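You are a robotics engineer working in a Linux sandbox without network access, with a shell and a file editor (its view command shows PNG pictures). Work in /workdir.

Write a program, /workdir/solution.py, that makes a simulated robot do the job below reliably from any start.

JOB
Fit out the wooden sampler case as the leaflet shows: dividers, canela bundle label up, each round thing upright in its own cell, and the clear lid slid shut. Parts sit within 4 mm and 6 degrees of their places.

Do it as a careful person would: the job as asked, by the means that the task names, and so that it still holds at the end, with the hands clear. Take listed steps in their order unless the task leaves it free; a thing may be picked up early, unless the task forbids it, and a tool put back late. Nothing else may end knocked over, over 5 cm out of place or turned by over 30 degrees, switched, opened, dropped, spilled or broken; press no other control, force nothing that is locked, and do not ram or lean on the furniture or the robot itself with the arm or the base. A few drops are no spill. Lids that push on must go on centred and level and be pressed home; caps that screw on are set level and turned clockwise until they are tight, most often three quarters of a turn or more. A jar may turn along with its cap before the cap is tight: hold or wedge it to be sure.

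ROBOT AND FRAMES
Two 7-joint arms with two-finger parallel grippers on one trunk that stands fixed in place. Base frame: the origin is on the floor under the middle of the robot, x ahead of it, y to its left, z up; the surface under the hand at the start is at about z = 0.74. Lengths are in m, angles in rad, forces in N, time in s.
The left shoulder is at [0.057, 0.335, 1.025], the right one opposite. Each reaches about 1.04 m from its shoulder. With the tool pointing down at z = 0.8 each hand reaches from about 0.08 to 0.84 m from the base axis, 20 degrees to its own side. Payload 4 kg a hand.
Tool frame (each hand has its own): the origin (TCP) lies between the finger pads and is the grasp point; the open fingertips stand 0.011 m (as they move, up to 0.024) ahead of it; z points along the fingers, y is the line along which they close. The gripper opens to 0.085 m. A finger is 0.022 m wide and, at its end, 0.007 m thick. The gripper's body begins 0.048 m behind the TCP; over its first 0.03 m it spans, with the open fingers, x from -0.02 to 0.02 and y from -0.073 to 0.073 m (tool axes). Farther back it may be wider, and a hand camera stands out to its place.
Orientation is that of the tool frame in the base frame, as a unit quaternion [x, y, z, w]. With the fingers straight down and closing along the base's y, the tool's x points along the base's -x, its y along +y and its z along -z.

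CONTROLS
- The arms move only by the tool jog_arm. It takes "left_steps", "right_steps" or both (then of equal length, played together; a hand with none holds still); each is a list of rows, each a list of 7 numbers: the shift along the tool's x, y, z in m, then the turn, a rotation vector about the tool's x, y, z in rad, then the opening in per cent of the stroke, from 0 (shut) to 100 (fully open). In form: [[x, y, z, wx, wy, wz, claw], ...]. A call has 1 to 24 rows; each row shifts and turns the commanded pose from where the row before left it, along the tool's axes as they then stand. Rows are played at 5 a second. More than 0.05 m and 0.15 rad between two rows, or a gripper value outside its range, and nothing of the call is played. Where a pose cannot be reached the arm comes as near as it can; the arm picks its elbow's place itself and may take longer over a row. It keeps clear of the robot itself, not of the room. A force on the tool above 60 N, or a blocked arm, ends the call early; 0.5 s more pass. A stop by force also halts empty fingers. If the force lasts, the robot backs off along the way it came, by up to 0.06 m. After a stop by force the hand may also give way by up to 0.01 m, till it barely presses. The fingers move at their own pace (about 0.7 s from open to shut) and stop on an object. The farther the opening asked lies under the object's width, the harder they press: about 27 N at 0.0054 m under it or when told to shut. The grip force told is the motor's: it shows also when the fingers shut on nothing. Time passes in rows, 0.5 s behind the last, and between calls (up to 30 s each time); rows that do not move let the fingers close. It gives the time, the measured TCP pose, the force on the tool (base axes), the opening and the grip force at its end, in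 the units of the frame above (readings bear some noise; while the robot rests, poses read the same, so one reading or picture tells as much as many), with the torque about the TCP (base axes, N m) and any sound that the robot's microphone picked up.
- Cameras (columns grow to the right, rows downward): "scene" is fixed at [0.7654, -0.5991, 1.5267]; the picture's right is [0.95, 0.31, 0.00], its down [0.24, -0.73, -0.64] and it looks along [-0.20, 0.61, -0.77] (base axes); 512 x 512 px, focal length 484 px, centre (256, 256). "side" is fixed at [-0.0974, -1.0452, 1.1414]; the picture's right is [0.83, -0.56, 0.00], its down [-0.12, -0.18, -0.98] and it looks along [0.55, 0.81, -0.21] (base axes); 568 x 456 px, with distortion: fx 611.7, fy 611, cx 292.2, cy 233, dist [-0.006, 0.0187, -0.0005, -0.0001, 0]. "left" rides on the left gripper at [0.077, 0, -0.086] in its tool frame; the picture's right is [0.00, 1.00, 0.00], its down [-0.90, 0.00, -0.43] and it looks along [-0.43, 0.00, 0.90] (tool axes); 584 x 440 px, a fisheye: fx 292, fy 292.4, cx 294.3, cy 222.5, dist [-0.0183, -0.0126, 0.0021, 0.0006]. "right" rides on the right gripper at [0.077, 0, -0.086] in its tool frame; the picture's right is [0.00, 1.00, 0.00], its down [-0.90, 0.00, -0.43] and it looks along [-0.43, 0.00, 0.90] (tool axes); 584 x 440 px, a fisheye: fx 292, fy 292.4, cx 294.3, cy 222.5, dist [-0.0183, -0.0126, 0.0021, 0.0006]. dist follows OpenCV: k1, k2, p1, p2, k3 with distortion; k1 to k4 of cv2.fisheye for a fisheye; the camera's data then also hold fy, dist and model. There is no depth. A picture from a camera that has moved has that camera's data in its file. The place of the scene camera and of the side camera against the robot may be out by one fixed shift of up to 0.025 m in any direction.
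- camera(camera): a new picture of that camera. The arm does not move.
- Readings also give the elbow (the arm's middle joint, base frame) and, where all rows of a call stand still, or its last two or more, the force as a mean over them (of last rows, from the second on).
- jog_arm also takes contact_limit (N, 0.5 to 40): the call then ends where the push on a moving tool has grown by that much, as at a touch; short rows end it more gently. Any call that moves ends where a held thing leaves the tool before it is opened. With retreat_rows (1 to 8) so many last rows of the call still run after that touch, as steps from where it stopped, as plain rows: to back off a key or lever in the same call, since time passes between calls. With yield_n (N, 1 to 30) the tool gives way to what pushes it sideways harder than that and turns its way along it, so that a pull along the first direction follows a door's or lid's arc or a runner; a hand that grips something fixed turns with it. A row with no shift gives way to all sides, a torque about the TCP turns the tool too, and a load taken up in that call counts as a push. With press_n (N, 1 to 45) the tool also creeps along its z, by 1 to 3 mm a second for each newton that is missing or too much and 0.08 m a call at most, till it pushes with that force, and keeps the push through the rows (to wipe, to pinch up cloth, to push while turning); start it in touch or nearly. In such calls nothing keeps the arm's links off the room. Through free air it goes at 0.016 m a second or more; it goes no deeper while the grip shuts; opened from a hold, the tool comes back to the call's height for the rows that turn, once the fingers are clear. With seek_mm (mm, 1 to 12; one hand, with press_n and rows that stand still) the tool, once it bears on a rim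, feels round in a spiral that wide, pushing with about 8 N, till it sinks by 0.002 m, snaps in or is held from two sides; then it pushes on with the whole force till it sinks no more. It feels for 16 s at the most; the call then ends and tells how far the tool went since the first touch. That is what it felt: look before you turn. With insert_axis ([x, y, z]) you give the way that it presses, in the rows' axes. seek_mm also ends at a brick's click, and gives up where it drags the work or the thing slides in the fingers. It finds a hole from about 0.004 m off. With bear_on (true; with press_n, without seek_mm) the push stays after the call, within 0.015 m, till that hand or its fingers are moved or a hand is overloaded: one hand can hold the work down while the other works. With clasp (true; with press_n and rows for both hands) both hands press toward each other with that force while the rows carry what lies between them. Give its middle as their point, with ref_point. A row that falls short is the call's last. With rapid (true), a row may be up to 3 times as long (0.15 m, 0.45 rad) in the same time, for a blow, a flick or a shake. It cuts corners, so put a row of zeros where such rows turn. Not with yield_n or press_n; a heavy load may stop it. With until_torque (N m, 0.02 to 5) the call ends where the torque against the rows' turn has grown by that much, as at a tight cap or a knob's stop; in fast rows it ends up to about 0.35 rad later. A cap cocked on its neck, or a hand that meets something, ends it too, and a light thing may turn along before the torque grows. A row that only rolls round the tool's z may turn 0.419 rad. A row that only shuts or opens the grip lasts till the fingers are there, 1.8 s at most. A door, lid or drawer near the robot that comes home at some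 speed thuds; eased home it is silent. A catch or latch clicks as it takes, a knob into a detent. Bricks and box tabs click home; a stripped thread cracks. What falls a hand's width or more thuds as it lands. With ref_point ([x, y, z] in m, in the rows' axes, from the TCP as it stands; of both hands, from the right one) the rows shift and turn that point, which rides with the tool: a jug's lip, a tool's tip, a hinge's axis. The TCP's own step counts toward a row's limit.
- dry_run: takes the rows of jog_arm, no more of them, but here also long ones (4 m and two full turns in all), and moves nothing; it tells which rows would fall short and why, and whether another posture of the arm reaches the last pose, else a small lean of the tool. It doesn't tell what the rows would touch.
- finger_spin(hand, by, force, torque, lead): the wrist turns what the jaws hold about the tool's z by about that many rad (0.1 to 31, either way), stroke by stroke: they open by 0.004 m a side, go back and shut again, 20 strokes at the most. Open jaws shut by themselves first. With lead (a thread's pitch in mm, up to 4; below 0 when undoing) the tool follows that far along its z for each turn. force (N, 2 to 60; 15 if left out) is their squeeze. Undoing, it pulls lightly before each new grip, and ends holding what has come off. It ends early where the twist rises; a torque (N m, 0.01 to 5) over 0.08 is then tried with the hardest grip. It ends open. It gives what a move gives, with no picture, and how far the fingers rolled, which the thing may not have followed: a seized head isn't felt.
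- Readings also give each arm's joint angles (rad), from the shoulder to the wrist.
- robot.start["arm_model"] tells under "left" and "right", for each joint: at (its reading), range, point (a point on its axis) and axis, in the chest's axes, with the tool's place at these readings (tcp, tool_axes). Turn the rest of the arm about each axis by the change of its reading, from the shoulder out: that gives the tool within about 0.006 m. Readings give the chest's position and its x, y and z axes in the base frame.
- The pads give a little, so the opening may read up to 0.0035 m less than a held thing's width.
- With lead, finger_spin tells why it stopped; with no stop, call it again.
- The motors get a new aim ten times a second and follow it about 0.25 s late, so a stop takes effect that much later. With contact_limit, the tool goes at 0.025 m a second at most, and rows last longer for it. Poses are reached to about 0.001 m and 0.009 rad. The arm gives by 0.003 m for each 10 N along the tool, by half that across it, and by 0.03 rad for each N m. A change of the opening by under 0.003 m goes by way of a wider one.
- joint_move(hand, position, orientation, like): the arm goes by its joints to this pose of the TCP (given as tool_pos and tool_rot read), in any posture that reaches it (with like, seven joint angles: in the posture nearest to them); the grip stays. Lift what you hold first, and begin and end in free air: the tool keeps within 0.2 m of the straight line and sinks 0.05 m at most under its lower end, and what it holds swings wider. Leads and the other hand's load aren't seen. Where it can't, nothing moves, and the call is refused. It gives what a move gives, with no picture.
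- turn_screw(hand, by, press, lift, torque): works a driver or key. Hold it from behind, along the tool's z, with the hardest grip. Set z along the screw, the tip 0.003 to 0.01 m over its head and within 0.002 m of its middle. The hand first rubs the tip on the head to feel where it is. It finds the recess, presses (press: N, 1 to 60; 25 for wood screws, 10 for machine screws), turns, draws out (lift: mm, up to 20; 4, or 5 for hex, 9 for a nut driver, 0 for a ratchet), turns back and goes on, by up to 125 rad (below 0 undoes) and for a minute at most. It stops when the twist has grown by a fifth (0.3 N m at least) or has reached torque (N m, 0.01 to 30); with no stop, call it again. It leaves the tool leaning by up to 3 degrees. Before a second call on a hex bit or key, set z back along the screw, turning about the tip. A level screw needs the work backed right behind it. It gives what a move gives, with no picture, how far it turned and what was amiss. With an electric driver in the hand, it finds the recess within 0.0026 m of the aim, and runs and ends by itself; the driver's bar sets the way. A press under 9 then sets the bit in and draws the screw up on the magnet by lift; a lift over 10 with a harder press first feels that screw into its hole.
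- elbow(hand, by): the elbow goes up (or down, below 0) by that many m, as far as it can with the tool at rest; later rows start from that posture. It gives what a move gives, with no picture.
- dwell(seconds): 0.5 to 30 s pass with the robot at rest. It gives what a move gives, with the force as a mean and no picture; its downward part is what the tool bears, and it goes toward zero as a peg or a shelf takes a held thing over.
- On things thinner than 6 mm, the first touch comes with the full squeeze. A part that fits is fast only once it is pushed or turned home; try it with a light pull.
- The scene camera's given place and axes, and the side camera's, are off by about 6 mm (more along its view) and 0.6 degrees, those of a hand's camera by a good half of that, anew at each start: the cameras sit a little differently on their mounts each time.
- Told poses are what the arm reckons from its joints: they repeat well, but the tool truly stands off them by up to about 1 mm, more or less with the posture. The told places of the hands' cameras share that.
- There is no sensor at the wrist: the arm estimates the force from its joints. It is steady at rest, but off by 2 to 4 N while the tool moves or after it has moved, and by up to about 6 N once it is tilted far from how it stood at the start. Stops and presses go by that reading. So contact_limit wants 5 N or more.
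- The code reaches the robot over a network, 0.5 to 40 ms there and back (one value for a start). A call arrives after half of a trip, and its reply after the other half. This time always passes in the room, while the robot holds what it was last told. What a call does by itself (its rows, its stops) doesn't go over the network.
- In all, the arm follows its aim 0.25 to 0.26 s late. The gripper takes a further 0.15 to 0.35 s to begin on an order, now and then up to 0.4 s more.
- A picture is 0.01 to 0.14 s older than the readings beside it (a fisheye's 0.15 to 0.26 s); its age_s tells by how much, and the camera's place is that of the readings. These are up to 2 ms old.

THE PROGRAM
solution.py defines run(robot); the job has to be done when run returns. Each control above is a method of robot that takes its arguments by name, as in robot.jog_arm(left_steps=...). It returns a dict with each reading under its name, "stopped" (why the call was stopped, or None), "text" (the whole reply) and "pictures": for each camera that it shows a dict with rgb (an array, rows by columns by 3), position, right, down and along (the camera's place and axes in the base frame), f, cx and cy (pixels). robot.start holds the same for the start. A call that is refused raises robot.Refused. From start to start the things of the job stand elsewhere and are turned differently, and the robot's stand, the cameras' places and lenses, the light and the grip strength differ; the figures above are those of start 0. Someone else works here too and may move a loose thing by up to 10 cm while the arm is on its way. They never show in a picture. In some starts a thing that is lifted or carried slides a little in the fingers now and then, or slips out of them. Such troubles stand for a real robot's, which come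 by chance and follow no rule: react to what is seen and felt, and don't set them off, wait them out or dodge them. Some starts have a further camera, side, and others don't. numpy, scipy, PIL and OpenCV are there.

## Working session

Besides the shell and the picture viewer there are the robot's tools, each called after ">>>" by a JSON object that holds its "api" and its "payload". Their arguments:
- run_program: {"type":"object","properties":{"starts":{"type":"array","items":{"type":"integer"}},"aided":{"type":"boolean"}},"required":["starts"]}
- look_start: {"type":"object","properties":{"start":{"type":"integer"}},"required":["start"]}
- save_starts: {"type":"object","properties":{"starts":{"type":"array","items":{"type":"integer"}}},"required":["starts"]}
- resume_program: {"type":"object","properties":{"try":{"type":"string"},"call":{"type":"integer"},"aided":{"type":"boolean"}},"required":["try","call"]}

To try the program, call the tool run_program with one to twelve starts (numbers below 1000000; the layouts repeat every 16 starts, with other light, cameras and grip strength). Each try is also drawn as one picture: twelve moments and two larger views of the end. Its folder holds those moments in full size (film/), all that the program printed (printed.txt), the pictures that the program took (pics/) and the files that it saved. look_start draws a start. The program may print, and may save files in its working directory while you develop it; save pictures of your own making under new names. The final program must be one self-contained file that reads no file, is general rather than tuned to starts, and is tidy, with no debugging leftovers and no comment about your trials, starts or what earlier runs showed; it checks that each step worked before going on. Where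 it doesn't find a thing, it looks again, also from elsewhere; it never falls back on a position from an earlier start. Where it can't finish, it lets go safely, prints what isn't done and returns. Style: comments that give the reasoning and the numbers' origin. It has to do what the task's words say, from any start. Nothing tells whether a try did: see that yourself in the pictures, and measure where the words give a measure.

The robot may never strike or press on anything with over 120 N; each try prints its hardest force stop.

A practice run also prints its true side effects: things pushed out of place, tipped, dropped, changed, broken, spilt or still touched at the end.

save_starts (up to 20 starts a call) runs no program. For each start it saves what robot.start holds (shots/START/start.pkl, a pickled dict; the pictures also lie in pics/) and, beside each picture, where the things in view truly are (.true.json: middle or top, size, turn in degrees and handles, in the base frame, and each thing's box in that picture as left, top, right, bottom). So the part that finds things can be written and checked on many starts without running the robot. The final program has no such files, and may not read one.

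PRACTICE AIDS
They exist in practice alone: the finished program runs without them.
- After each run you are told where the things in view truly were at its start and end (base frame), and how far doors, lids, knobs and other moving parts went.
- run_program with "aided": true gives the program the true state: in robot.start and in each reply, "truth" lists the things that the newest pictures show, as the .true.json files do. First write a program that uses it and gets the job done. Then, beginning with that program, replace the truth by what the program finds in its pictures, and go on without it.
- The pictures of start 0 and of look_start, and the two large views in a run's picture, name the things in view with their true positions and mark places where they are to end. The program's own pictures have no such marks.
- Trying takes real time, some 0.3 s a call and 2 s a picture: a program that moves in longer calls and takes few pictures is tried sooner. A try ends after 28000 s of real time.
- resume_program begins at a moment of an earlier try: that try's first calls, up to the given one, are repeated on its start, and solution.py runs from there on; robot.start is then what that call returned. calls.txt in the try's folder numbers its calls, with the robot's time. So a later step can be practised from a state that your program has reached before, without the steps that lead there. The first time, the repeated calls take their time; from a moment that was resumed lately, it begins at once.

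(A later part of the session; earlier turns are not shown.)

>>> {"api": "run_program", "payload": {"starts": [128,129,130,131,132], "aided": true}}

```text
start 128: the program ran to its end; ended at 958 s after 492 calls; force stops 0; side effects: none; picture: runs/026_start128/film.png
truly, at the start (base frame, m): wooden sampler case middle [0.62, 0.006, 0.768], turned 24.0 degrees; plain long divider middle [0.706, 0.334, 0.76], turned -83.0 degrees; slotted long divider middle [0.67, 0.33, 0.76], turned -83.0 degrees; short divider middle [0.634, 0.326, 0.76], turned -83.0 degrees; short divider middle [0.598, 0.321, 0.76], turned -83.0 degrees; copal resin tin middle [0.511, 0.448, 0.756], turned 83.0 degrees; mirra resin tin middle [0.421, 0.231, 0.756], turned -121.0 degrees; rosa resin tin middle [0.437, 0.092, 0.756], turned -15.0 degrees; champa cone tub middle [0.539, 0.172, 0.758], turned -95.0 degrees; clay cone burner middle [0.484, 0.339, 0.755], turned 93.0 degrees; pino cone tub middle [0.776, 0.376, 0.758], turned 115.0 degrees; canela bar bundle middle [0.761, -0.205, 0.757], turned -86.0 degrees; clear sliding lid middle [0.531, -0.276, 0.749], turned 123.0 degrees; divider holder middle [0.652, 0.328, 0.748], turned -83.0 degrees
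truly, at the end (base frame, m): wooden sampler case middle [0.621, 0.005, 0.768], turned 24.0 degrees; plain long divider middle [0.606, 0.038, 0.758], turned 24.0 degrees; slotted long divider middle [0.629, -0.013, 0.758], turned 24.0 degrees; short divider middle [0.6, -0.027, 0.758], turned -66.0 degrees; short divider middle [0.658, -0.001, 0.758], turned -66.0 degrees; copal resin tin middle [0.559, -0.013, 0.762], turned -58.0 degrees; mirra resin tin middle [0.617, 0.013, 0.762], turned -169.0 degrees; rosa resin tin middle [0.675, 0.039, 0.762], turned 50.0 degrees; champa cone tub middle [0.584, -0.065, 0.764], turned 175.0 degrees; clay cone burner middle [0.64, -0.038, 0.761], turned 58.0 degrees; pino cone tub middle [0.697, -0.013, 0.764], turned 89.0 degrees; canela bar bundle middle [0.596, 0.059, 0.763], turned -66.0 degrees; clear sliding lid middle [0.622, 0.001, 0.795], turned 24.0 degrees; rosa bar bundle middle [0.513, -0.687, 0.753], turned -90.0 degrees; pino bar bundle middle [0.513, -0.753, 0.753], turned -90.0 degrees; divider holder middle [0.652, 0.328, 0.748], turned -83.0 degrees
case [[0.98, 0.77], [0.85, 0.73]]
misfit 0.081
Setback: the left short divider DROPPED 25. 114
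  121 located  left short d  err[ -1.2   0.4  -0.3] yaw    0 tilt 0/1
  pinch left w4 lean 0 spare 16 [ 0.01  0.   -1.  ] [25.  0.  1.]
Setback: the right short divider DROPPED 48. 160
  167 located  right short   err[  0.8  -0.6  -0.1] yaw   -0 tilt 91/89
  pinch left w24 lean 0 spare 16 [0.13 0.99 0.  ] [-25.   1.  12.]
Setback: the copal tin DROPPED 99. 226
  235 located  copal tin     err[ -0.7  -1.2  -0.5] yaw   17 tilt 180/180
  pinch left w38 lean 0 spare 16 [-0.43 -0.25  0.87] [-0. -0. 23.]
  258 located  copal tin     err[  0.3  -0.4  -0.0] yaw    1 tilt 90/90
  pinch left w38 lean 0 spare 16 [-0.75 -0.43 -0.5 ] [-4. -2. 16.]
Setback: it found no way there; nothing moved. 315
Setback: it found no way there; nothing moved. 328
Setback: the champa tub DROPPED 6. 360
  369 located  champa tub    err[  0.8   0.0   0.5] yaw  -26 tilt 0/0
Setback: the lid DROPPED 10. 429
  436 located  lid           err[  0.8  -0.7  -2.3] yaw   -1 tilt 3/4
  pinch right w15 lean 0 spare 16 [ 0.06 -0.   -1.  ] [-25.  -0.   6.]
The case is fitted out and shut.
calls 491 t 958.4

start 129: the program ran to its end; ended at 1680 s after 746 calls; force stops 0; side effects: none; picture: runs/026_start129/film.png
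truly, at the start (base frame, m): wooden sampler case middle [0.519, 0.108, 0.768], turned -64.0 degrees; plain long divider middle [0.666, 0.402, 0.76], turned -87.0 degrees; slotted long divider middle [0.63, 0.4, 0.76], turned -87.0 degrees; short divider middle [0.594, 0.399, 0.76], turned -87.0 degrees; short divider middle [0.558, 0.397, 0.76], turned -87.0 degrees; copal resin tin middle [0.579, 0.293, 0.756], turned -24.0 degrees; mirra resin tin middle [0.523, 0.536, 0.756], turned -109.0 degrees; rosa resin tin middle [0.448, 0.518, 0.756], turned 62.0 degrees; champa cone tub middle [0.712, 0.18, 0.758], turned 152.0 degrees; clay cone burner middle [0.469, 0.353, 0.755], turned -76.0 degrees; pino cone tub middle [0.451, 0.452, 0.758], turned 173.0 degrees; canela bar bundle middle [0.68, -0.171, 0.757], turned -68.0 degrees; clear sliding lid middle [0.492, -0.161, 0.749], turned -92.0 degrees; divider holder middle [0.612, 0.399, 0.748], turned -87.0 degrees
truly, at the end (base frame, m): wooden sampler case middle [0.53, 0.111, 0.768], turned -58.0 degrees; plain long divider middle [0.562, 0.131, 0.758], turned 122.0 degrees; slotted long divider middle [0.513, 0.101, 0.758], turned 122.0 degrees; short divider middle [0.496, 0.128, 0.758], turned -148.0 degrees; short divider middle [0.53, 0.074, 0.758], turned -148.0 degrees; copal resin tin middle [0.506, 0.168, 0.762], turned -120.0 degrees; mirra resin tin middle [0.537, 0.115, 0.762], turned 41.0 degrees; rosa resin tin middle [0.571, 0.062, 0.762], turned -115.0 degrees; champa cone tub middle [0.456, 0.139, 0.764], turned -13.0 degrees; clay cone burner middle [0.489, 0.085, 0.761], turned -49.0 degrees; pino cone tub middle [0.522, 0.034, 0.764], turned 80.0 degrees; canela bar bundle middle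 [0.58, 0.143, 0.763], turned 32.0 degrees; clear sliding lid middle [0.526, 0.109, 0.795], turned -58.0 degrees; rosa bar bundle middle [0.513, -0.637, 0.753], turned -90.0 degrees; pino bar bundle middle [0.513, -0.703, 0.753], turned -90.0 degrees; divider holder middle [0.612, 0.399, 0.748], turned -87.0 degrees
84 -0.22 -0.5 ] [-4. -1. 16.]
Setback: the rosa tin DROPPED 57. 393
  401 located  rosa tin      err[  0.1   0.0   0.7] yaw    1 tilt 90/90
  pinch left w38 lean 12 spare 16 [-0.97  0.    0.26] [ 1.  0. 17.]
Setback: the rosa tin is not in the fingers. 406
  417 located  rosa tin      err[  0.1  -0.6   0.7] yaw    0 tilt 90/90
  pinch right w38 lean 0 spare 16 [-0.93 -0.25  0.26] [ 1.  0. 17.]
Setback: the rosa tin is not in the fingers. 422
  435 located  rosa tin      err[  0.5   0.4  -0.2] yaw   -1 tilt 90/90
  pinch left w38 lean -12 spare 16 [ 0.71 -0.71 -0.  ] [-1.  1. 17.]
Setback: the rosa tin is not in the fingers. 442
  453 located  rosa tin      err[ -0.3  -0.5   0.4] yaw    1 tilt 90/90
  pinch right w38 lean -12 spare 16 [-0.71  0.71 -0.  ] [ 4. -4. 17.]
Setback: the rosa tin is not in the fingers. 460
Setback: the right arm stopped: stopped in row 4 (right hand): the held thing left the tool; the commanded pose is now the measured one. 461
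  470 located  rosa tin      err[  0.1  -0.1   1.0] yaw   -1 tilt 90/90
  pinch left w38 lean -12 spare 4 [-0.97 -0.26 -0.  ] [ 6.  2. 17.]
  491 located  rosa tin      err[  0.1   0.2   0.0] yaw   -1 tilt 90/90
  pinch left w38 lean 0 spare 16 [-0.84 -0.22 -0.5 ] [-4. -1. 17.]
Setback: no free way for the left arm. 499
Setback: no free way for the left arm. 500
Setback: no free way for the left arm. 501
Setback: no free way for the left arm. 502
Setback: no free way for the left arm. 503
Setback: the champa tub DROPPED 66. 534
  542 located  champa tub    err[ -0.2  -0.8  -0.5] yaw  -21 tilt 32/31
  pinch left w36 lean 0 spare 16 [-0.13  0.49 -0.86] [-0.  1. 17.]
Setback: the clay burner DROPPED 105. 590
  598 located  clay burner   err[ -0.9   0.9  -1.2] yaw  -44 tilt 77/78
  pinch left w40 lean 0 spare 16 [ 0.    0.74 -0.67] [-0. -2. 16.]
Setback: no free way for the left arm. 605
Setback: no free way for the left arm. 606
Setback: no free way for the left arm. 607
Setback: no free way for the left arm. 608
Setback: no free way for the left arm. 609
Setback: no free way for the left arm. 610
Setback: no free way for the left arm. 611
Setback: the pino tub DROPPED 0. 644
  652 located  pino tub      err[  0.1   0.2   0.5] yaw  -26 tilt 0/0
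Setback: the champa tub is not in its place. 657
Setback: the lid DROPPED 5. 679
  687 located  lid           err[ -0.5   1.8   6.5] yaw    0 tilt 3/6
  pinch left w15 lean 0 spare 16 [-0.05  0.   -1.  ] [25.  0.  6.]
The case is fitted out and shut.
calls 747 t 1679.9

start 130: the program ran to its end; ended at 907 s after 310 calls; force stops 0; side effects: none; picture: runs/026_start130/film.png
truly, at the start (base frame, m): wooden sampler case middle [0.678, 0.021, 0.768], turned -92.0 degrees; plain long divider middle [0.661, 0.25, 0.76], turned -69.0 degrees; slotted long divider middle [0.627, 0.237, 0.76], turned -69.0 degrees; short divider middle [0.594, 0.224, 0.76], turned -69.0 degrees; short divider middle [0.56, 0.211, 0.76], turned -69.0 degrees; copal resin tin middle [0.576, 0.417, 0.756], turned -32.0 degrees; mirra resin tin middle [0.469, 0.344, 0.756], turned 23.0 degrees; rosa resin tin middle [0.461, 0.031, 0.756], turned 15.0 degrees; champa cone tub middle [0.484, 0.141, 0.758], turned -29.0 degrees; clay cone burner middle [0.484, 0.253, 0.755], turned 1.0 degrees; pino cone tub middle [0.546, 0.063, 0.758], turned 75.0 degrees; canela bar bundle middle [0.762, -0.295, 0.757], turned 118.0 degrees; clear sliding lid middle [0.492, -0.206, 0.749], turned -179.0 degrees; divider holder middle [0.61, 0.23, 0.748], turned -69.0 degrees
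truly, at the end (base frame, m): wooden sampler case middle [0.6, 0.021, 0.768], turned -93.0 degrees; plain long divider middle [0.661, 0.25, 0.76], turned -69.0 degrees; slotted long divider middle [0.627, 0.237, 0.76], turned -69.0 degrees; short divider middle [0.594, 0.224, 0.76], turned -69.0 degrees; short divider middle [0.56, 0.211, 0.76], turned -69.0 degrees; copal resin tin middle [0.576, 0.417, 0.756], turned -32.0 degrees; mirra resin tin middle [0.469, 0.344, 0.756], turned 23.0 degrees; rosa resin tin middle [0.461, 0.031, 0.756], turned 15.0 degrees; champa cone tub middle [0.484, 0.141, 0.758], turned -29.0 degrees; clay cone burner middle [0.484, 0.253, 0.755], turned 1.0 degrees; pino cone tub middle [0.722, 0.288, 0.758], turned 75.0 degrees; canela bar bundle middle [0.641, 0.022, 0.763], turned 164.0 degrees; clear sliding lid middle [0.492, -0.206, 0.749], turned -179.0 degrees; rosa bar bundle middle [0.513, -0.737, 0.753], turned -90.0 degrees; divider holder middle [0.61, 0.23, 0.748], turned -69.0 degrees; pino bar bundle middle [0.513, -0.803, 0.753], turned -90.0 degrees
in the fingers. 109
  119 located  canela bundl  err[  2.7   2.5  -0.5] yaw    0 tilt 0/90
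  pinch right w34 lean 0 spare 16 [-0.  1.  0.] [-75.  -2.  17.]
Setback: the canela bundle is not in the fingers. 125
  135 located  canela bundl  err[  3.0   2.5  -0.8] yaw    1 tilt 0/90
  pinch left w34 lean 0 spare 16 [-0.  1.  0.] [-75.  -2.  17.]
Setback: the canela bundle is not in the fingers. 143
  154 located  canela bundl  err[  2.3   2.5  -0.6] yaw   -0 tilt 0/90
  pinch right w34 lean 0 spare 16 [0.5  0.87 0.  ] [-50.  -6.  17.]
Setback: the canela bundle is not in the fingers. 158
  168 located  canela bundl  err[ -2.3  -2.5  -0.9] yaw   -0 tilt 0/90
  pinch left w34 lean 12 spare 8 [ 0. -1.  0.] [25. -3. 17.]
Setback: the canela bundle is not in the fingers. 174
  185 located  canela bundl  err[  3.5  -2.5  -0.3] yaw    0 tilt 0/90
  pinch left w34 lean 0 spare 8 [ 0. -1.  0.] [25.  5. 17.]
Setback: the canela bundle is not in the fingers. 192
  203 located  canela bundl  err[  2.2  -2.5  -0.8] yaw    0 tilt 0/90
  pinch right w34 lean -12 spare 16 [-0. -1.  0.] [25. -8. 17.]
Setback: the canela bundle is not in the fingers. 208
  218 located  canela bundl  err[  2.7  -2.5  -0.3] yaw    0 tilt 0/90
  pinch right w34 lean 0 spare 16 [-0. -1.  0.] [50. -8. 17.]
Setback: the canela bundle is not in the fingers. 222
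  232 located  canela bundl  err[  3.3  -2.5  -0.2] yaw    0 tilt 0/90
  pinch right w34 lean 0 spare 16 [-0.5  -0.87  0.  ] [25.  6. 17.]
Setback: the canela bundle is not in the fingers. 237
  247 located  canela bundl  err[  2.7  -2.5  -0.4] yaw    0 tilt 0/90
  pinch left w34 lean 12 spare 16 [-0.26 -0.97  0.  ] [25. -3. 17.]
Setback: the canela bundle is not in the fingers. 254
  265 located  canela bundl  err[  4.5  -2.5   0.1] yaw   -0 tilt 0/90
  pinch left w34 lean 0 spare 16 [ 0. -1.  0.] [50. -8. 17.]
Setback: the canela bundle is not in the fingers. 272
  283 located  canela bundl  err[  3.7   2.5  -0.8] yaw    0 tilt 0/90
  pinch left w34 lean 0 spare 16 [-0.26  0.97  0.  ] [-50.  -5.  17.]
Setback: the canela bundle is not in the fingers. 290
  301 located  canela bundl  err[  2.7  -2.5   0.5] yaw    0 tilt 0/90
  pinch left w34 lean 0 spare 16 [ 0.5  -0.87  0.  ] [75.  6. 17.]
Setback: the canela bundle is not in the fingers. 308
Not in place: canela bundle, plain long divider, slotted long divider, left short divider, right short divider, copal tin, mirra tin, rosa tin, champa tub, clay burner, pino tub, lid.
calls 311 t 906.5

start 131: the program ran to its end; ended at 1093 s after 541 calls; force stops 0; side effects: none; picture: runs/026_start131/film.png
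truly, at the start (base frame, m): wooden sampler case middle [0.559, 0.012, 0.768], turned -94.0 degrees; plain long divider middle [0.581, 0.31, 0.76], turned -79.0 degrees; slotted long divider middle [0.546, 0.304, 0.76], turned -79.0 degrees; short divider middle [0.511, 0.297, 0.76], turned -79.0 degrees; short divider middle [0.475, 0.291, 0.76], turned -79.0 degrees; copal resin tin middle [0.357, 0.209, 0.756], turned 117.0 degrees; mirra resin tin middle [0.421, 0.119, 0.756], turned 14.0 degrees; rosa resin tin middle [0.367, 0.455, 0.756], turned 43.0 degrees; champa cone tub middle [0.472, 0.196, 0.758], turned 32.0 degrees; clay cone burner middle [0.374, 0.373, 0.755], turned 104.0 degrees; pino cone tub middle [0.396, -0.106, 0.758], turned 157.0 degrees; canela bar bundle middle [0.631, -0.227, 0.757], turned 177.0 degrees; clear sliding lid middle [0.443, -0.259, 0.749], turned -78.0 degrees; divider holder middle [0.528, 0.3, 0.748], turned -79.0 degrees; leaflet middle [0.768, 0.009, 0.873], turned -90.0 degrees
truly, at the end (base frame, m): wooden sampler case middle [0.552, 0.007, 0.768], turned -95.0 degrees; plain long divider middle [0.589, 0.004, 0.758], turned -95.0 degrees; slotted long divider middle [0.532, 0.009, 0.758], turned -95.0 degrees; short divider middle [0.534, 0.041, 0.758], turned -5.0 degrees; short divider middle [0.529, -0.023, 0.758], turned -5.0 degrees; copal resin tin middle [0.565, 0.07, 0.762], turned 91.0 degrees; mirra resin tin middle [0.56, 0.007, 0.762], turned -8.0 degrees; rosa resin tin middle [0.555, -0.057, 0.762], turned 60.0 degrees; champa cone tub middle [0.51, 0.074, 0.764], turned 17.0 degrees; clay cone burner middle [0.502, 0.011, 0.761], turned 3.0 degrees; pino cone tub middle [0.498, -0.052,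 0.764], turned 174.0 degrees; canela bar bundle middle [0.61, 0.003, 0.763], turned 175.0 degrees; clear sliding lid middle [0.548, 0.008, 0.795], turned -95.0 degrees; divider holder middle [0.529, 0.3, 0.748], turned -79.0 degrees; rosa bar bundle middle [0.413, -0.737, 0.753], turned -90.0 degrees; pino bar bundle middle [0.413, -0.803, 0.753], turned -90.0 degrees
case [[0.85, 0.97], [0.83, 0.95]]
misfit 0.067
Setback: the plain long divider DROPPED 114. 67
   74 located  plain long d  err[  1.0  -0.3  -0.3] yaw    1 tilt 93/90
  pinch left w24 lean 0 spare 16 [ 0.14 -0.99  0.  ] [26. -1. 12.]
Setback: the slotted long divider DROPPED 11. 138
  146 located  slotted long  err[ -1.3   0.8   0.0] yaw    1 tilt 0/0
Setback: the right short divider DROPPED 102. 195
  203 located  right short   err[ -4.1   2.4  -3.0] yaw   -0 tilt 0/0
Setback: the rosa tin DROPPED 101. 271
  279 located  rosa tin      err[  0.1   0.3  -0.8] yaw    1 tilt 90/90
  pinch left w33 lean 0 spare 16 [-0.98 -0.21  0.  ] [10.  2. 16.]
  298 located  rosa tin      err[  0.0  -0.2  -0.5] yaw    1 tilt 90/90
  pinch left w38 lean 0 spare 16 [-0.84  0.22 -0.5 ] [-4.  1. 17.]
Setback: the champa tub DROPPED 62. 341
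  349 located  champa tub    err[ -0.5   0.1  -0.9] yaw   -0 tilt 90/90
  pinch left w36 lean 0 spare 16 [0.25 0.93 0.26] [ 1.  5. 19.]
  370 located  champa tub    err[ -0.5   0.0   1.8] yaw    0 tilt 90/90
  pinch left w36 lean 0 spare 16 [ 0.22 -0.84 -0.5 ] [ 1. -5. 18.]
Setback: the clay burner DROPPED 76. 415
  425 located  clay burner   err[ -0.9  -0.1   0.5] yaw  -24 tilt 0/1
Setback: the lid DROPPED 74. 473
  482 located  lid           err[ -0.2   0.8  -1.8] yaw   -0 tilt 4/6
  pinch left w15 lean 0 spare 16 [-0.1  0.  -1. ] [-25.   0.   6.]
The case is fitted out and shut.
calls 542 t 1093.1

start 132: the program ran to its end; ended at 1653 s after 743 calls; force stops 0; side effects: none; picture: runs/026_start132/film.png
truly, at the start (base frame, m): wooden sampler case middle [0.444, 0.056, 0.768], turned 179.0 degrees; plain long divider middle [0.66, 0.353, 0.76], turned -75.0 degrees; slotted long divider middle [0.625, 0.343, 0.76], turned -75.0 degrees; short divider middle [0.591, 0.334, 0.76], turned -75.0 degrees; short divider middle [0.556, 0.324, 0.76], turned -75.0 degrees; copal resin tin middle [0.429, 0.254, 0.756], turned 50.0 degrees; mirra resin tin middle [0.527, 0.188, 0.756], turned 89.0 degrees; rosa resin tin middle [0.64, 0.147, 0.756], turned -106.0 degrees; champa cone tub middle [0.664, 0.072, 0.758], turned -123.0 degrees; clay cone burner middle [0.495, 0.446, 0.755], turned 1.0 degrees; pino cone tub middle [0.391, 0.426, 0.758], turned -161.0 degrees; canela bar bundle middle [0.62, -0.131, 0.757], turned -12.0 degrees; clear sliding lid middle [0.442, -0.185, 0.749], turned 81.0 degrees; divider holder middle [0.608, 0.339, 0.748], turned -75.0 degrees
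truly, at the end (base frame, m): wooden sampler case middle [0.44, 0.055, 0.768], turned 180.0 degrees; plain long divider middle [0.44, 0.018, 0.758], turned 0.0 degrees; slotted long divider middle [0.44, 0.075, 0.758], turned 0.0 degrees; short divider middle [0.471, 0.074, 0.758], turned 89.0 degrees; short divider middle [0.408, 0.075, 0.758], turned -90.0 degrees; copal resin tin middle [0.502, 0.045, 0.762], turned 122.0 degrees; mirra resin tin middle [0.441, 0.048, 0.762], turned 139.0 degrees; rosa resin tin middle [0.376, 0.046, 0.762], turned 152.0 degrees; champa cone tub middle [0.504, 0.102, 0.764], turned -70.0 degrees; clay cone burner middle [0.44, 0.104, 0.761], turned -74.0 degrees; pino cone tub middle [0.379, 0.104, 0.764], turned 138.0 degrees; canela bar bundle middle [0.439, -0.003, 0.763], turned -90.0 degrees; clear sliding lid middle [0.439, 0.059, 0.795], turned 180.0 degrees; rosa bar bundle middle [0.463, -0.687, 0.753], turned -90.0 degrees; pino bar bundle middle [0.463, -0.753, 0.753], turned -90.0 degrees; divider holder middle [0.608, 0.339, 0.748], turned -74.0 degrees
case [[0.7, 1.0], [0.82, 1.0]]
misfit 0.051
Setback: the plain long divider DROPPED 0. 75
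   83 located  plain long d  err[  0.6   0.0   0.6] yaw   -0 tilt 90/90
  pinch right w24 lean 0 spare 16 [-0. -1.  0.] [25. -1. 12.]
Setback: the slotted long divider DROPPED 55. 147
  155 located  slotted long  err[  1.3  -0.1  -1.1] yaw    0 tilt 82/83
  pinch left w24 lean 0 spare 16 [0.11 0.99 0.  ] [-25.   1.  12.]
Setback: the left short divider DROPPED 82. 212
  219 located  left short d  err[ -0.9   0.5   0.3] yaw   -0 tilt 92/92
  pinch left w24 lean 0 spare 16 [ 0.04 -1.    0.  ] [24. -1. 12.]
Setback: the copal tin DROPPED 91. 302
  310 located  copal tin     err[  0.1   0.6  -0.2] yaw   -1 tilt 90/90
  pinch left w33 lean 0 spare 4 [-1.   -0.04  0.  ] [10.  0. 16.]
  331 located  copal tin     err[  0.1   0.2  -0.3] yaw   -0 tilt 90/90
  pinch left w38 lean 0 spare 16 [-0.84 -0.22 -0.5 ] [-4. -1. 17.]
Setback: no free way for the left arm. 338
Setback: no free way for the left arm. 339
Setback: the mirra tin DROPPED 8. 375
  384 located  mirra tin     err[ -0.9  -0.3   0.5] yaw   12 tilt 0/0
Setback: the rosa tin DROPPED 54. 401
  410 located  rosa tin      err[  0.4   1.2  -0.5] yaw   12 tilt 180/180
  423 located  rosa tin      err[ -0.9  -0.5  -0.5] yaw    9 tilt 180/180
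  pinch left w38 lean 0 spare 4 [-0.5   0.    0.87] [0. 0. 3.]
Setback: no free way for the left arm. 430
Setback: no free way for the left arm. 431
Setback: no free way for the left arm. 432
  486 located  rosa tin      err[ -0.1   0.3   0.4] yaw    1 tilt 90/90
  pinch left w33 lean 0 spare 16 [-0.82 -0.57  0.  ] [-4. -2. 16.]
  506 located  rosa tin      err[  0.1   0.9   0.7] yaw    0 tilt 90/90
  pinch left w38 lean 0 spare 16 [-0.87  0.   -0.5 ] [-4.  0. 17.]
Setback: no free way for the left arm. 515
Setback: the champa tub DROPPED 44. 549
  558 located  champa tub    err[  0.5  -0.8  -0.5] yaw    0 tilt 90/90
  pinch left w36 lean 0 spare 16 [0.84 0.48 0.26] [ 4.  3. 19.]
  582 located  champa tub    err[  0.5   0.4  -0.8] yaw    1 tilt 90/90
  pinch right w36 lean 0 spare 16 [ 0.61 -0.61 -0.5 ] [ 4. -4. 19.]
Setback: the pino tub DROPPED 0. 645
  653 located  pino tub      err[  0.3  -0.6   0.5] yaw   28 tilt 0/0
Setback: the lid DROPPED 99. 679
  687 located  lid           err[  0.2   1.6   9.1] yaw    0 tilt 0/8
  pinch left w15 lean 0 spare 16 [ 0.03  0.   -1.  ] [25.  0.  6.]
The case is fitted out and shut.
calls 744 t 1652.8
```

```bash
cd /workdir; ls; wc -l src/*.py; cat src/f_job.py | sed -n 1,420p
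```

```text
dev
pics
runs
shots
solution.py
src
start0
   165 src/a_geometry.py
   218 src/b_camera.py
   201 src/b_fit.py
   332 src/c_arm.py
   393 src/d_things.py
   334 src/e_plan.py
   698 src/f_job.py
  2341 total


# ---------------------------------------------------------------- the job

class Job:
    def __init__(self, robot):
        self.robot, self.room = robot, Room()
        self.right, self.left = self.room.arms = [Arm(robot, side, self.room) for side in ('right', 'left')]
        self.busy = self.right      # the arm that is at work
        self.surveys = 0
        self.failed_pinches = []

    # ------------------------------------------------------------ looking

    def park(self, arm):
        if np.linalg.norm(arm.lack(arm.berth)[:3]) > 0.02:
            arm.travel(arm.berth)

    def engage(self, arm):
        self.park(arm.other)
        self.busy = arm
        return arm

    def survey(self):
        """Pictures of the whole table from 0.3 m above it, each time from other places."""
        back, aside = ((0, 0), (0.08, -0.06), (0.04, 0.05))[self.surveys % 3]
        self.surveys += 1
        views = []
        for arm, x, y, azimuth in ((self.right, 0.56, -0.2, 90), (self.left, 0.56, 0.28, -90),
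                                   (self.left, 0.55, 0.28, 0), (self.right, 0.58, -0.05, 0)):
            # At first both hands may stay out, each on its own side.
            if len(views) == 3 or arm.other.tool[1, 3] * np.sign(y) > -0.14:
                self.engage(arm)
            arm.travel(hand_pose((x - back, y + aside, 1.05), azimuth * DEG), claw=STROKE)
            arm.straighten()
            arm.run([], rest=2)
            views.append(arm.look())
        return views

    def vantage(self, target, offsets, arms=None):
        """A picture of a point from one of the offsets, or as near to one as a camera can come."""
        arms = [arm for arm in self.room.arms if arm.load] or arms or self.room.arms
        options = []
        for arm, offset, (back, up), azimuth, tilt in itertools.product(
                arms, offsets, ((0, 0), (0.05, 0.02), (0.1, 0.05), (0.2, 0.05)), np.radians(range(0, 360, 30)), np.radians([0, 20])):
            eye = target + offset + up * UP + back * unit(np.r_[(0.5, 0) - target[:2], 0])
            T = hand_pose(eye, azimuth, tilt) @ pose(-CAMERA[:3, 3])
            astray = np.arccos(unit(target - eye) @ (T @ CAMERA)[:3, 2])
            options.append((3 * astray ** 2 + 20 * back + 2 * tilt + 0.5 * np.linalg.norm(arm.lack(T)[:3]) + arm.strain(T), arm, T))
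        for cost, arm, T in sorted(options, key=lambda option: option[0]):
            if cost < np.inf and burden(arm, T, STROKE, arm.load) < 1.5 and arm.posture(T) is not None:
                self.engage(arm).travel(T, claw=None if arm.load else STROKE)
                return arm.look()
        raise Setback('no camera can get there')

    def seek(self, thing, views):
        """The pose of a thing that stands on the table; if the views don't show it, others are taken."""
        for _ in range(3):
            T = self.room.find(thing, views)
            if T is not None:
                return T
            views = [self.vantage(thing.centre, [(0, 0, 0.3)])] if self.right.load or self.left.load else self.survey()
        raise Setback(f'the {thing.name} is nowhere to be seen')

    def take_stock(self):
        room = self.room
        views = [arm.look() for arm in room.arms] + self.survey()
        room.map_table(views)
        group = [views, self.seek(room.case, views)]
        calibrate([group], room.arms)
        room.case.pose = group[1]
        room.map_table(views)
        room.leaflet.pose = room.find_leaflet(views)
        room.put(room.holder, self.seek(room.holder, views))
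        for part in (*room.pots, room.bundle, room.lid):
            T = room.find(part, views)
            part.pose, part.lost = (room.case.pose, True) if T is None else (T, False)
        room.lid.pose = room.face_lid(views, room.lid.pose)
        self.study_case(group)

    def study_case(self, group):
        """Close pictures by both hands: they tell the case's front from its back and calibrate the cameras."""
        room, case, ways = self.room, self.room.case, []

        def both_ways(views):
            return [(views, *room.refit(case, views, case.pose @ pose(turn=a * UP), case.slack(12 * MM, 4 * DEG))) for a in (0, np.pi)]

        for arm in room.arms:
            views = [self.vantage(case.centre, [(0, 0, 0.19) + side * case.pose[:3, 1] for side in (-0.06, 0.06)], [arm])]
            ways.append(both_ways(views))
            if max(agree for *_, agree in ways[-1]) < 0.8:
                self.watch(case, views[0])
                ways[-1] = both_ways(views)
        print('case', np.round([[f[2] for f in w] for w in ways], 2).tolist())
        groups = [[views, T] for views, T, _ in max(zip(*ways), key=lambda fits: sum(f[2] for f in fits))]
        group[1] = nearest(group[1], groups[0][1], np.pi)
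        print('misfit %.3f' % calibrate([group, *groups], room.arms))
        case.pose = groups[-1][1]

    def watch(self, thing, view):
        """Note where a thing stands now. Returns how far that is from where it was thought to be."""
        room, least = self.room, self.room.convincing(thing)
        T, agree = room.follow(thing, [view])
        if agree < 0.75 and thing is room.case:
            # A part that sticks on its way in takes the case along.
            far, better = room.follow(thing, [view], 32 * MM, 6 * DEG)
            T, agree = (far, better) if better > max(agree + 0.1, 0.72) else (T, agree)
        note('watch', thing, T, agree)
        # In poor light, faint edges are enough if they are just where they should be.
        if agree < (0.3 if thing.distance(T) < 2.5 * MM else least):
            T = room.find(thing, [view], sure=True) if thing.face and least > 0.5 else None
            if T is None:
                raise Setback(f'the {thing.name} is not where it was', lost=thing)
        moved = thing.distance(T)
        room.put(thing, T)
        return moved

    def check_load(self, arm, view):
        """Measure whether the load has slid along the pads. Returns how far."""
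        part = arm.load
        if arm.opening < arm.width - 4 * MM:
            raise Setback(f'the {part.name} sits badly in the fingers')
        seen = part.pose @ arm.bias
        still = self.room.refit(part, [view], seen, freedoms(x=0.3 * MM, z=0.3 * MM))[1]
        T, agree = self.room.refit(part, [view], seen, freedoms(x=4 * MM, z=11 * MM))
        T = T @ inv(arm.bias)
        note('load%.2f' % still, part, T, agree)
        slid = np.linalg.norm(T[:3, 3] - part.pose[:3, 3])
        # The camera sees a divider edge-on, which tells too little; that one is checked by touch.
        if slid < 2.5 * MM or agree < still + 0.1 or part in self.room.dividers:
            return 0.0
        part.pose, arm.grasp = T, inv(arm.tool) @ T
        return slid

    def locate(self, part):
        """Find a part that has fallen or was moved, whichever way it lies."""
        room, below = self.room, part.centre * (1, 1, 0) + TABLE * UP
        near = [self.vantage(below, [(0, 0, 0.28)])]
        for thing in (room.case, room.holder):
            if np.linalg.norm((thing.centre - below)[:2]) < 0.2:
                self.watch(thing, near[0])
        last = part.pose
        stood = part.upright and last[2, 3] < TABLE + 9 * MM or part is room.lid and room.in_grooves()
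        if stood and self.still_stands(part, near):
            return
        # A second view, from another side at each search, tells heights and shows a board that stands on edge.
        aside = pose(turn=(yaw_of(last) + 1.5 + part.searches) * UP)[:3, 0]
        near.append(self.vantage(below, [side * aside + 0.22 * UP for side in (0.12, -0.12)]))
        for reach, standing in ((0.22, False), (0.22, True), (2.0, True), (2.0, False)):
            views = near if reach < 1 else self.survey() if standing else views
            part.pose = last
            T = part.face and room.find(part, views) if standing else room.trace(part, views, reach, sure=False)
            if T is not None:
                part.pose = T
                T = self.examine(part, near[:reach < 1])
            if T is not None:
                part.pose, part.lost, part.searches = T, False, 0
                note('located', part, part.pose, 0)
                return
        part.pose, part.searches = last, part.searches + 1
        raise Setback(f'the {part.name} is nowhere to be seen')

    def still_stands(self, part, views):
        """Whether a part that was not seen to fall stands where it did, or else somewhere on the mat."""
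        room, last = self.room, part.pose
        T, agree = room.follow(part, views)
        note('still', part, T, agree)
        part.lost = agree < room.convincing(part) + 0.1
        for wide in (False, True):
            if part.lost and part.face and (T := room.find(part, self.survey() if wide else views)) is not None:
                part.pose = T
                views = [self.vantage(part.centre, [(0, 0, 0.2)])]
                T, agree = room.follow(part, views)
                note('moved', part, T, agree)
                part.pose, part.lost = last, agree < 0.7
        if not part.lost:
            part.pose = room.face_lid(views, T) if part is room.lid and not room.in_grooves() else T
        return not part.lost

    def examine(self, part, views):
        """The pose of a part that was glimpsed, from slanting views of a pot's ends or a long part's sides."""
        room, seen = self.room, []
        for _ in range(3):
            axis = np.cross(part.pose[:3, 0], UP) if part.period else part.pose[:3, 2] * (1, 1, 0)
            axis = unit(axis) if np.linalg.norm(axis) > 0.5 else np.array([0., 1., 0.])
            if any(abs(axis @ other) > 0.75 for other in seen):
                break
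            seen.append(axis)
            views = views + [self.vantage(part.centre, [side * axis + 0.16 * UP]) for side in (0.12, -0.12)]
            T = room.trace(part, views, part.body.radius + 0.04, sure=True)
            if T is None:
                return None
            part.pose = T
        part.pose = room.rested(part, room.right_way_up(part, views, part.pose))
        T = room.follow(part, views, 4 * MM, 2 * DEG)[0] if part.upright else part.pose
        return room.face_lid(views, T) if part is room.lid else T

    def verify(self, part, view):
        """Measure where a part stands in the case; if it seems out of place, a look from straight above decides."""
        room = self.room
        self.watch(room.case, view)
        T, agree = room.follow(part, [view])
        note('watch', part, T, agree)
        if agree > room.convincing(part) and room.in_place(part, T=T):
            part.pose = T
            return
        view = self.vantage(part.centre, [(0, 0, 0.17)])
        self.watch(room.case, view)
        self.watch(part, view)
        if not room.in_place(part):
            part.fitted = False
            raise Setback(f'the {part.name} is not in its place')

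    def review(self):
        """Look once more at all that stands loose in the case; the dividers are locked in their notches."""
        room = self.room
        view = self.vantage(room.case.centre, [(0, 0, 0.2) + side * room.case.pose[:3, 1] for side in (-0.05, 0.05)])
        for part in (room.bundle, *room.pots):
            self.verify(part, view)

    # ------------------------------------------------------------ taking and setting down

    def seize(self, arm, part, grip, width):
        arm.grip(0)
        if not max(width - 4 * MM, EMPTY) < arm.opening < width + 2 * MM:
            raise Setback(f'the {part.name} is not in the fingers', lost=part)
        # The pads centre the part and square it; along them it stays where it stood.
        arm.load, arm.width, arm.grasp = part, width, inv(grip)
        arm.grasp[[0, 2], 3] = (inv(arm.tool) @ part.pose)[[0, 2], 3]
        part.pose = arm.tool @ arm.grasp

    def take(self, part, placing=True):
        """Take hold of a part that stands upright. Returns the way that was chosen."""
        room, hold = self.room, part.hold
        for _ in range(4):
            way = choose(room, part, placing)
            if way is None:
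                raise Setback(f'no hand can reach the {part.name}')
            arm = self.engage(way.arm)
            arm.travel(lifted(way.pick(part), hold.depth + 25 * MM), claw=hold.width + SPARE)
            view = arm.look()
            # One divider looks like the next, so it is the holder that tells which is which.
            if part in room.inside(room.holder) and self.watch(room.holder, view) > 10 * MM:
                continue
            if self.watch(part, view) < 10 * MM:
                break
        else:
            raise Setback(f'the {part.name} does not hold still', lost=part)
        goal = way.pick(part)
        arm.settle(lifted(goal, hold.depth + 4 * MM))
        if arm.descend(goal) > 2 * MM:
            raise Setback(f'the fingers met something above the {part.name}', lost=part)
        self.seize(arm, part, way.grip, hold.width)
        return way

    def fetch(self, part, placing=True):
        """Take a part and lift it; a picture notes how it sits in the fingers, for later comparison."""
        way = self.take(part, placing)
        arm = way.arm
        seen, agree = self.room.refit(part, [arm.look()], part.pose, freedoms(x=2 * MM, z=2 * MM))
        note('bias', part, seen, agree)
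        arm.bias = inv(part.pose) @ seen
        arm.rise(20 * MM)
        return way

    def over(self, arm, spot, foot):
        """The tool pose that holds the load over a spot in the case's frame, its foot so high over the table."""
        return lifted(self.room.case.pose @ spot, foot - spot[2, 3]) @ inv(arm.grasp)

    def steady(self, arm):
        """Whether a picture finds the case and the load where they were thought to be."""
        view = arm.look()
        return self.watch(self.room.case, view) + self.check_load(arm, view) < 3 * MM

    def carry(self, arm, spot):
        """Bring the load over a spot, 19 mm above the case's rim."""
        for _ in range(4):
            arm.travel(self.over(arm, spot, 75 * MM))
            if self.steady(arm):
                break
        goal = self.over(arm, spot, spot[2, 3])
        if arm.strain(goal) == np.inf or self.room.clearance(apply(goal, WRIST.skin), arm.load) < 5 * MM:
            raise Setback('the case is no longer within easy reach')
        arm.settle(self.over(arm, spot, 75 * MM))

    def sink(self, arm, spot, foot):
        if arm.descend(self.over(arm, spot, foot)) > 2 * MM:
            raise Setback(f'the {arm.load.name} met something on its way into the case')

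    def hover(self, arm, spot, foot):
        """Lower the load to just above where it goes in, and aim anew from close by."""
        self.sink(arm, spot, foot)
        for _ in range(3):
            arm.settle(self.over(arm, spot, foot))
            if self.steady(arm):
                return arm.settle(self.over(arm, spot, foot))
            if np.linalg.norm(arm.lack(self.over(arm, spot, foot))[:2]) > 8 * MM:
                break
        raise Setback(f'the case or the {arm.load.name} does not hold still')

    def let_go(self, arm, T, spare=2.5 * MM):
        part, arm.load = arm.load, None
        part.pose = T
        arm.grip(arm.width + spare)

    def withdraw(self, arm):
        arm.move(arm.above(arm.aim, 0.065), rest=2, pace=0.3)

    def put_down(self, arm, path=()):
        """Set the load on a free place of the mat, as near to upright as the grip allows."""
        part, spot = arm.load, free_spot(arm, path)
        arm.travel(lifted(spot, 25 * MM) @ inv(arm.grasp))
        arm.settle(lifted(spot, 25 * MM) @ inv(arm.grasp))
        arm.descend(lifted(spot, -10 * MM) @ inv(arm.grasp), limit=6, pace=0.05)
        self.let_go(arm, spot, SPARE)
        part.lost = not part.upright
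        arm.move(arm.aim @ pose((0, 0, -40 * MM)), pace=0.3)
        self.withdraw(arm)

    def rub(self, arm, down, radius):
        """Circle the hand, pressed down by so much, so that what it bears on finds its notch."""
        base = arm.aim
        ring = [pose((r * np.cos(a), r * np.sin(a), -down)) @ base
                for a, r in zip(np.arange(20) * np.pi / 4, np.minimum(np.linspace(0.5, 1.5, 20), 1) * radius)]
        arm.run([*ring, lifted(base, -down), base])

    def bed(self, arm, goal):
        """Press down to the goal, rubbing where it sticks. Returns whether the tool got there."""
        for radius in (1.5 * MM, 2.5 * MM, None):
            # The arm gives 0.3 mm a newton, so 3 mm beyond the goal make a firm touch.
            arm.descend(lifted(goal, -3 * MM), limit=8, pace=0.07)
            high = -arm.lack(goal)[2]
            note('bed', self.room.case, self.room.case.pose, high / MM)
            if high < 2.5 * MM or not radius:
                return high < 2.5 * MM
            self.rub(arm, 2 * MM, radius)

    def reach_over(self, part, point, shift=np.zeros(3)):
        """Bring the shut fingertips 30 mm over a point on a part. Returns the arm and its pose at the touch."""
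        arm, T = best_touch(self.room, part, point, shift)
        self.engage(arm).travel(lifted(T, 30 * MM), claw=0)
        arm.settle(lifted(T, 30 * MM))
        return arm, T

    def tamp(self, part):
        """Press a divider home with the shut fingertips, which also tells how high it stands."""
        # The plain one is pressed with the tips 7.5 mm to the front, so that the fingers clear the bundle.
        aside = -7.5 * MM * self.room.case.pose[:3, 1] * (part is self.room.dividers[0])
        arm, goal = self.reach_over(part, part.pose[:3, 3] + part.height * UP + aside)
        if not self.bed(arm, goal):
            part.pose = lifted(part.pose, -arm.lack(goal)[2] + 1 * MM)
            raise Setback(f'the {part.name} does not go down', lost=part)

    def seat(self, way):
        """Push a divider down into its notches and let it go."""
        arm, part = way.arm, way.arm.load
        home = self.bed(arm, self.over(arm, way.spot, FLOOR))
        self.let_go(arm, self.room.case.pose @ way.spot)
        if not home:
            self.withdraw(arm)
            self.tamp(part)

    # ------------------------------------------------------------ the steps of the leaflet

    def set_bundle(self, way):
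        """The fingers need room behind the bundle, so it is set down short and pushed to the back."""
        arm = way.arm
        self.lower(way)
        # It has 2.5 mm of play toward the ribs at each end; a touch of both centres it, as the case gives way.
        middle = arm.aim
        for shift in (3 * MM, -3 * MM, 0):
            arm.move(pose(shift * self.room.case.pose[:3, 0]) @ middle, rest=1, pace=0.05)
        self.let_go(arm, self.room.case.pose @ way.spot)
        self.withdraw(arm)
        self.push_bundle()

    def push_bundle(self):
        case, bundle = self.room.case, self.room.bundle
        arm, end = best_push(self.room)
        start = pose((0, -22 * MM, 0)) @ end
        self.engage(arm).travel(lifted(case.pose @ start, 0.055), claw=STROKE)
        if self.watch(case, arm.look()) > 10 * MM:
            raise Setback('the case has been moved')
        arm.settle(lifted(case.pose @ start, 0.055))
        if arm.descend(case.pose @ start) > 2 * MM:
            raise Setback('the fingers met something in front of the bundle', lost=bundle)
        arm.move(arm.onward(arm.lack(case.pose @ end)), pace=0.05, rest=1)
        arm.move(pose(-5 * MM * case.pose[:3, 1]) @ arm.aim)
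        bundle.pose = nearest(case.pose @ bundle.place, bundle.pose, np.pi)

    def set_long(self, way):
        """It is only 1 mm shorter than the case is wide, so it goes in askew and centres itself as it is squared."""
        arm, spot, part = way.arm, way.spot, way.arm.load
        askew = min((spot @ pose(turn=a * DEG * UP) for a in (15, -15)),
                    key=lambda T: burden(arm, self.over(arm, T, 43 * MM), arm.width, part))
        self.carry(arm, askew)
        self.sink(arm, askew, 43 * MM)        # 3 mm above the bundle, 3 mm below the groove
        arm.move(arm.onward(arm.lack(self.over(arm, spot, 43 * MM)) * (0, 0, 0, 0, 0, 1)), pace=0.25)
        self.hover(arm, spot, 31 * MM)
        if spot[2, 3] < RIB_TOP:
            return self.seat(way)
        # There is no room for a finger between it and the bundle: it slides down between the pads.
        self.let_go(arm, lifted(self.room.case.pose @ spot, FLOOR - spot[2, 3]))
        self.rub(arm, 0, 2.5 * MM)
        self.withdraw(arm)
        self.tamp(part)

    def set_short(self, way):
        """It has 1 mm of play between the front wall and the plain divider, so it goes down along the wall."""
        clear = pose((0, 4 * MM, 0)) @ way.spot
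        self.carry(way.arm, clear)
        self.hover(way.arm, clear, 34 * MM)
        way.arm.settle(self.over(way.arm, pose((0, -1 * MM, 0)) @ way.spot, 34 * MM), pace=0.05)
        self.seat(way)

    def lower(self, way):
        arm, spot = way.arm, way.spot
        self.carry(arm, spot)
        self.hover(arm, spot, 33 * MM)
        # A part that has slid down in the fingers meets the floor early, which does no harm.
```

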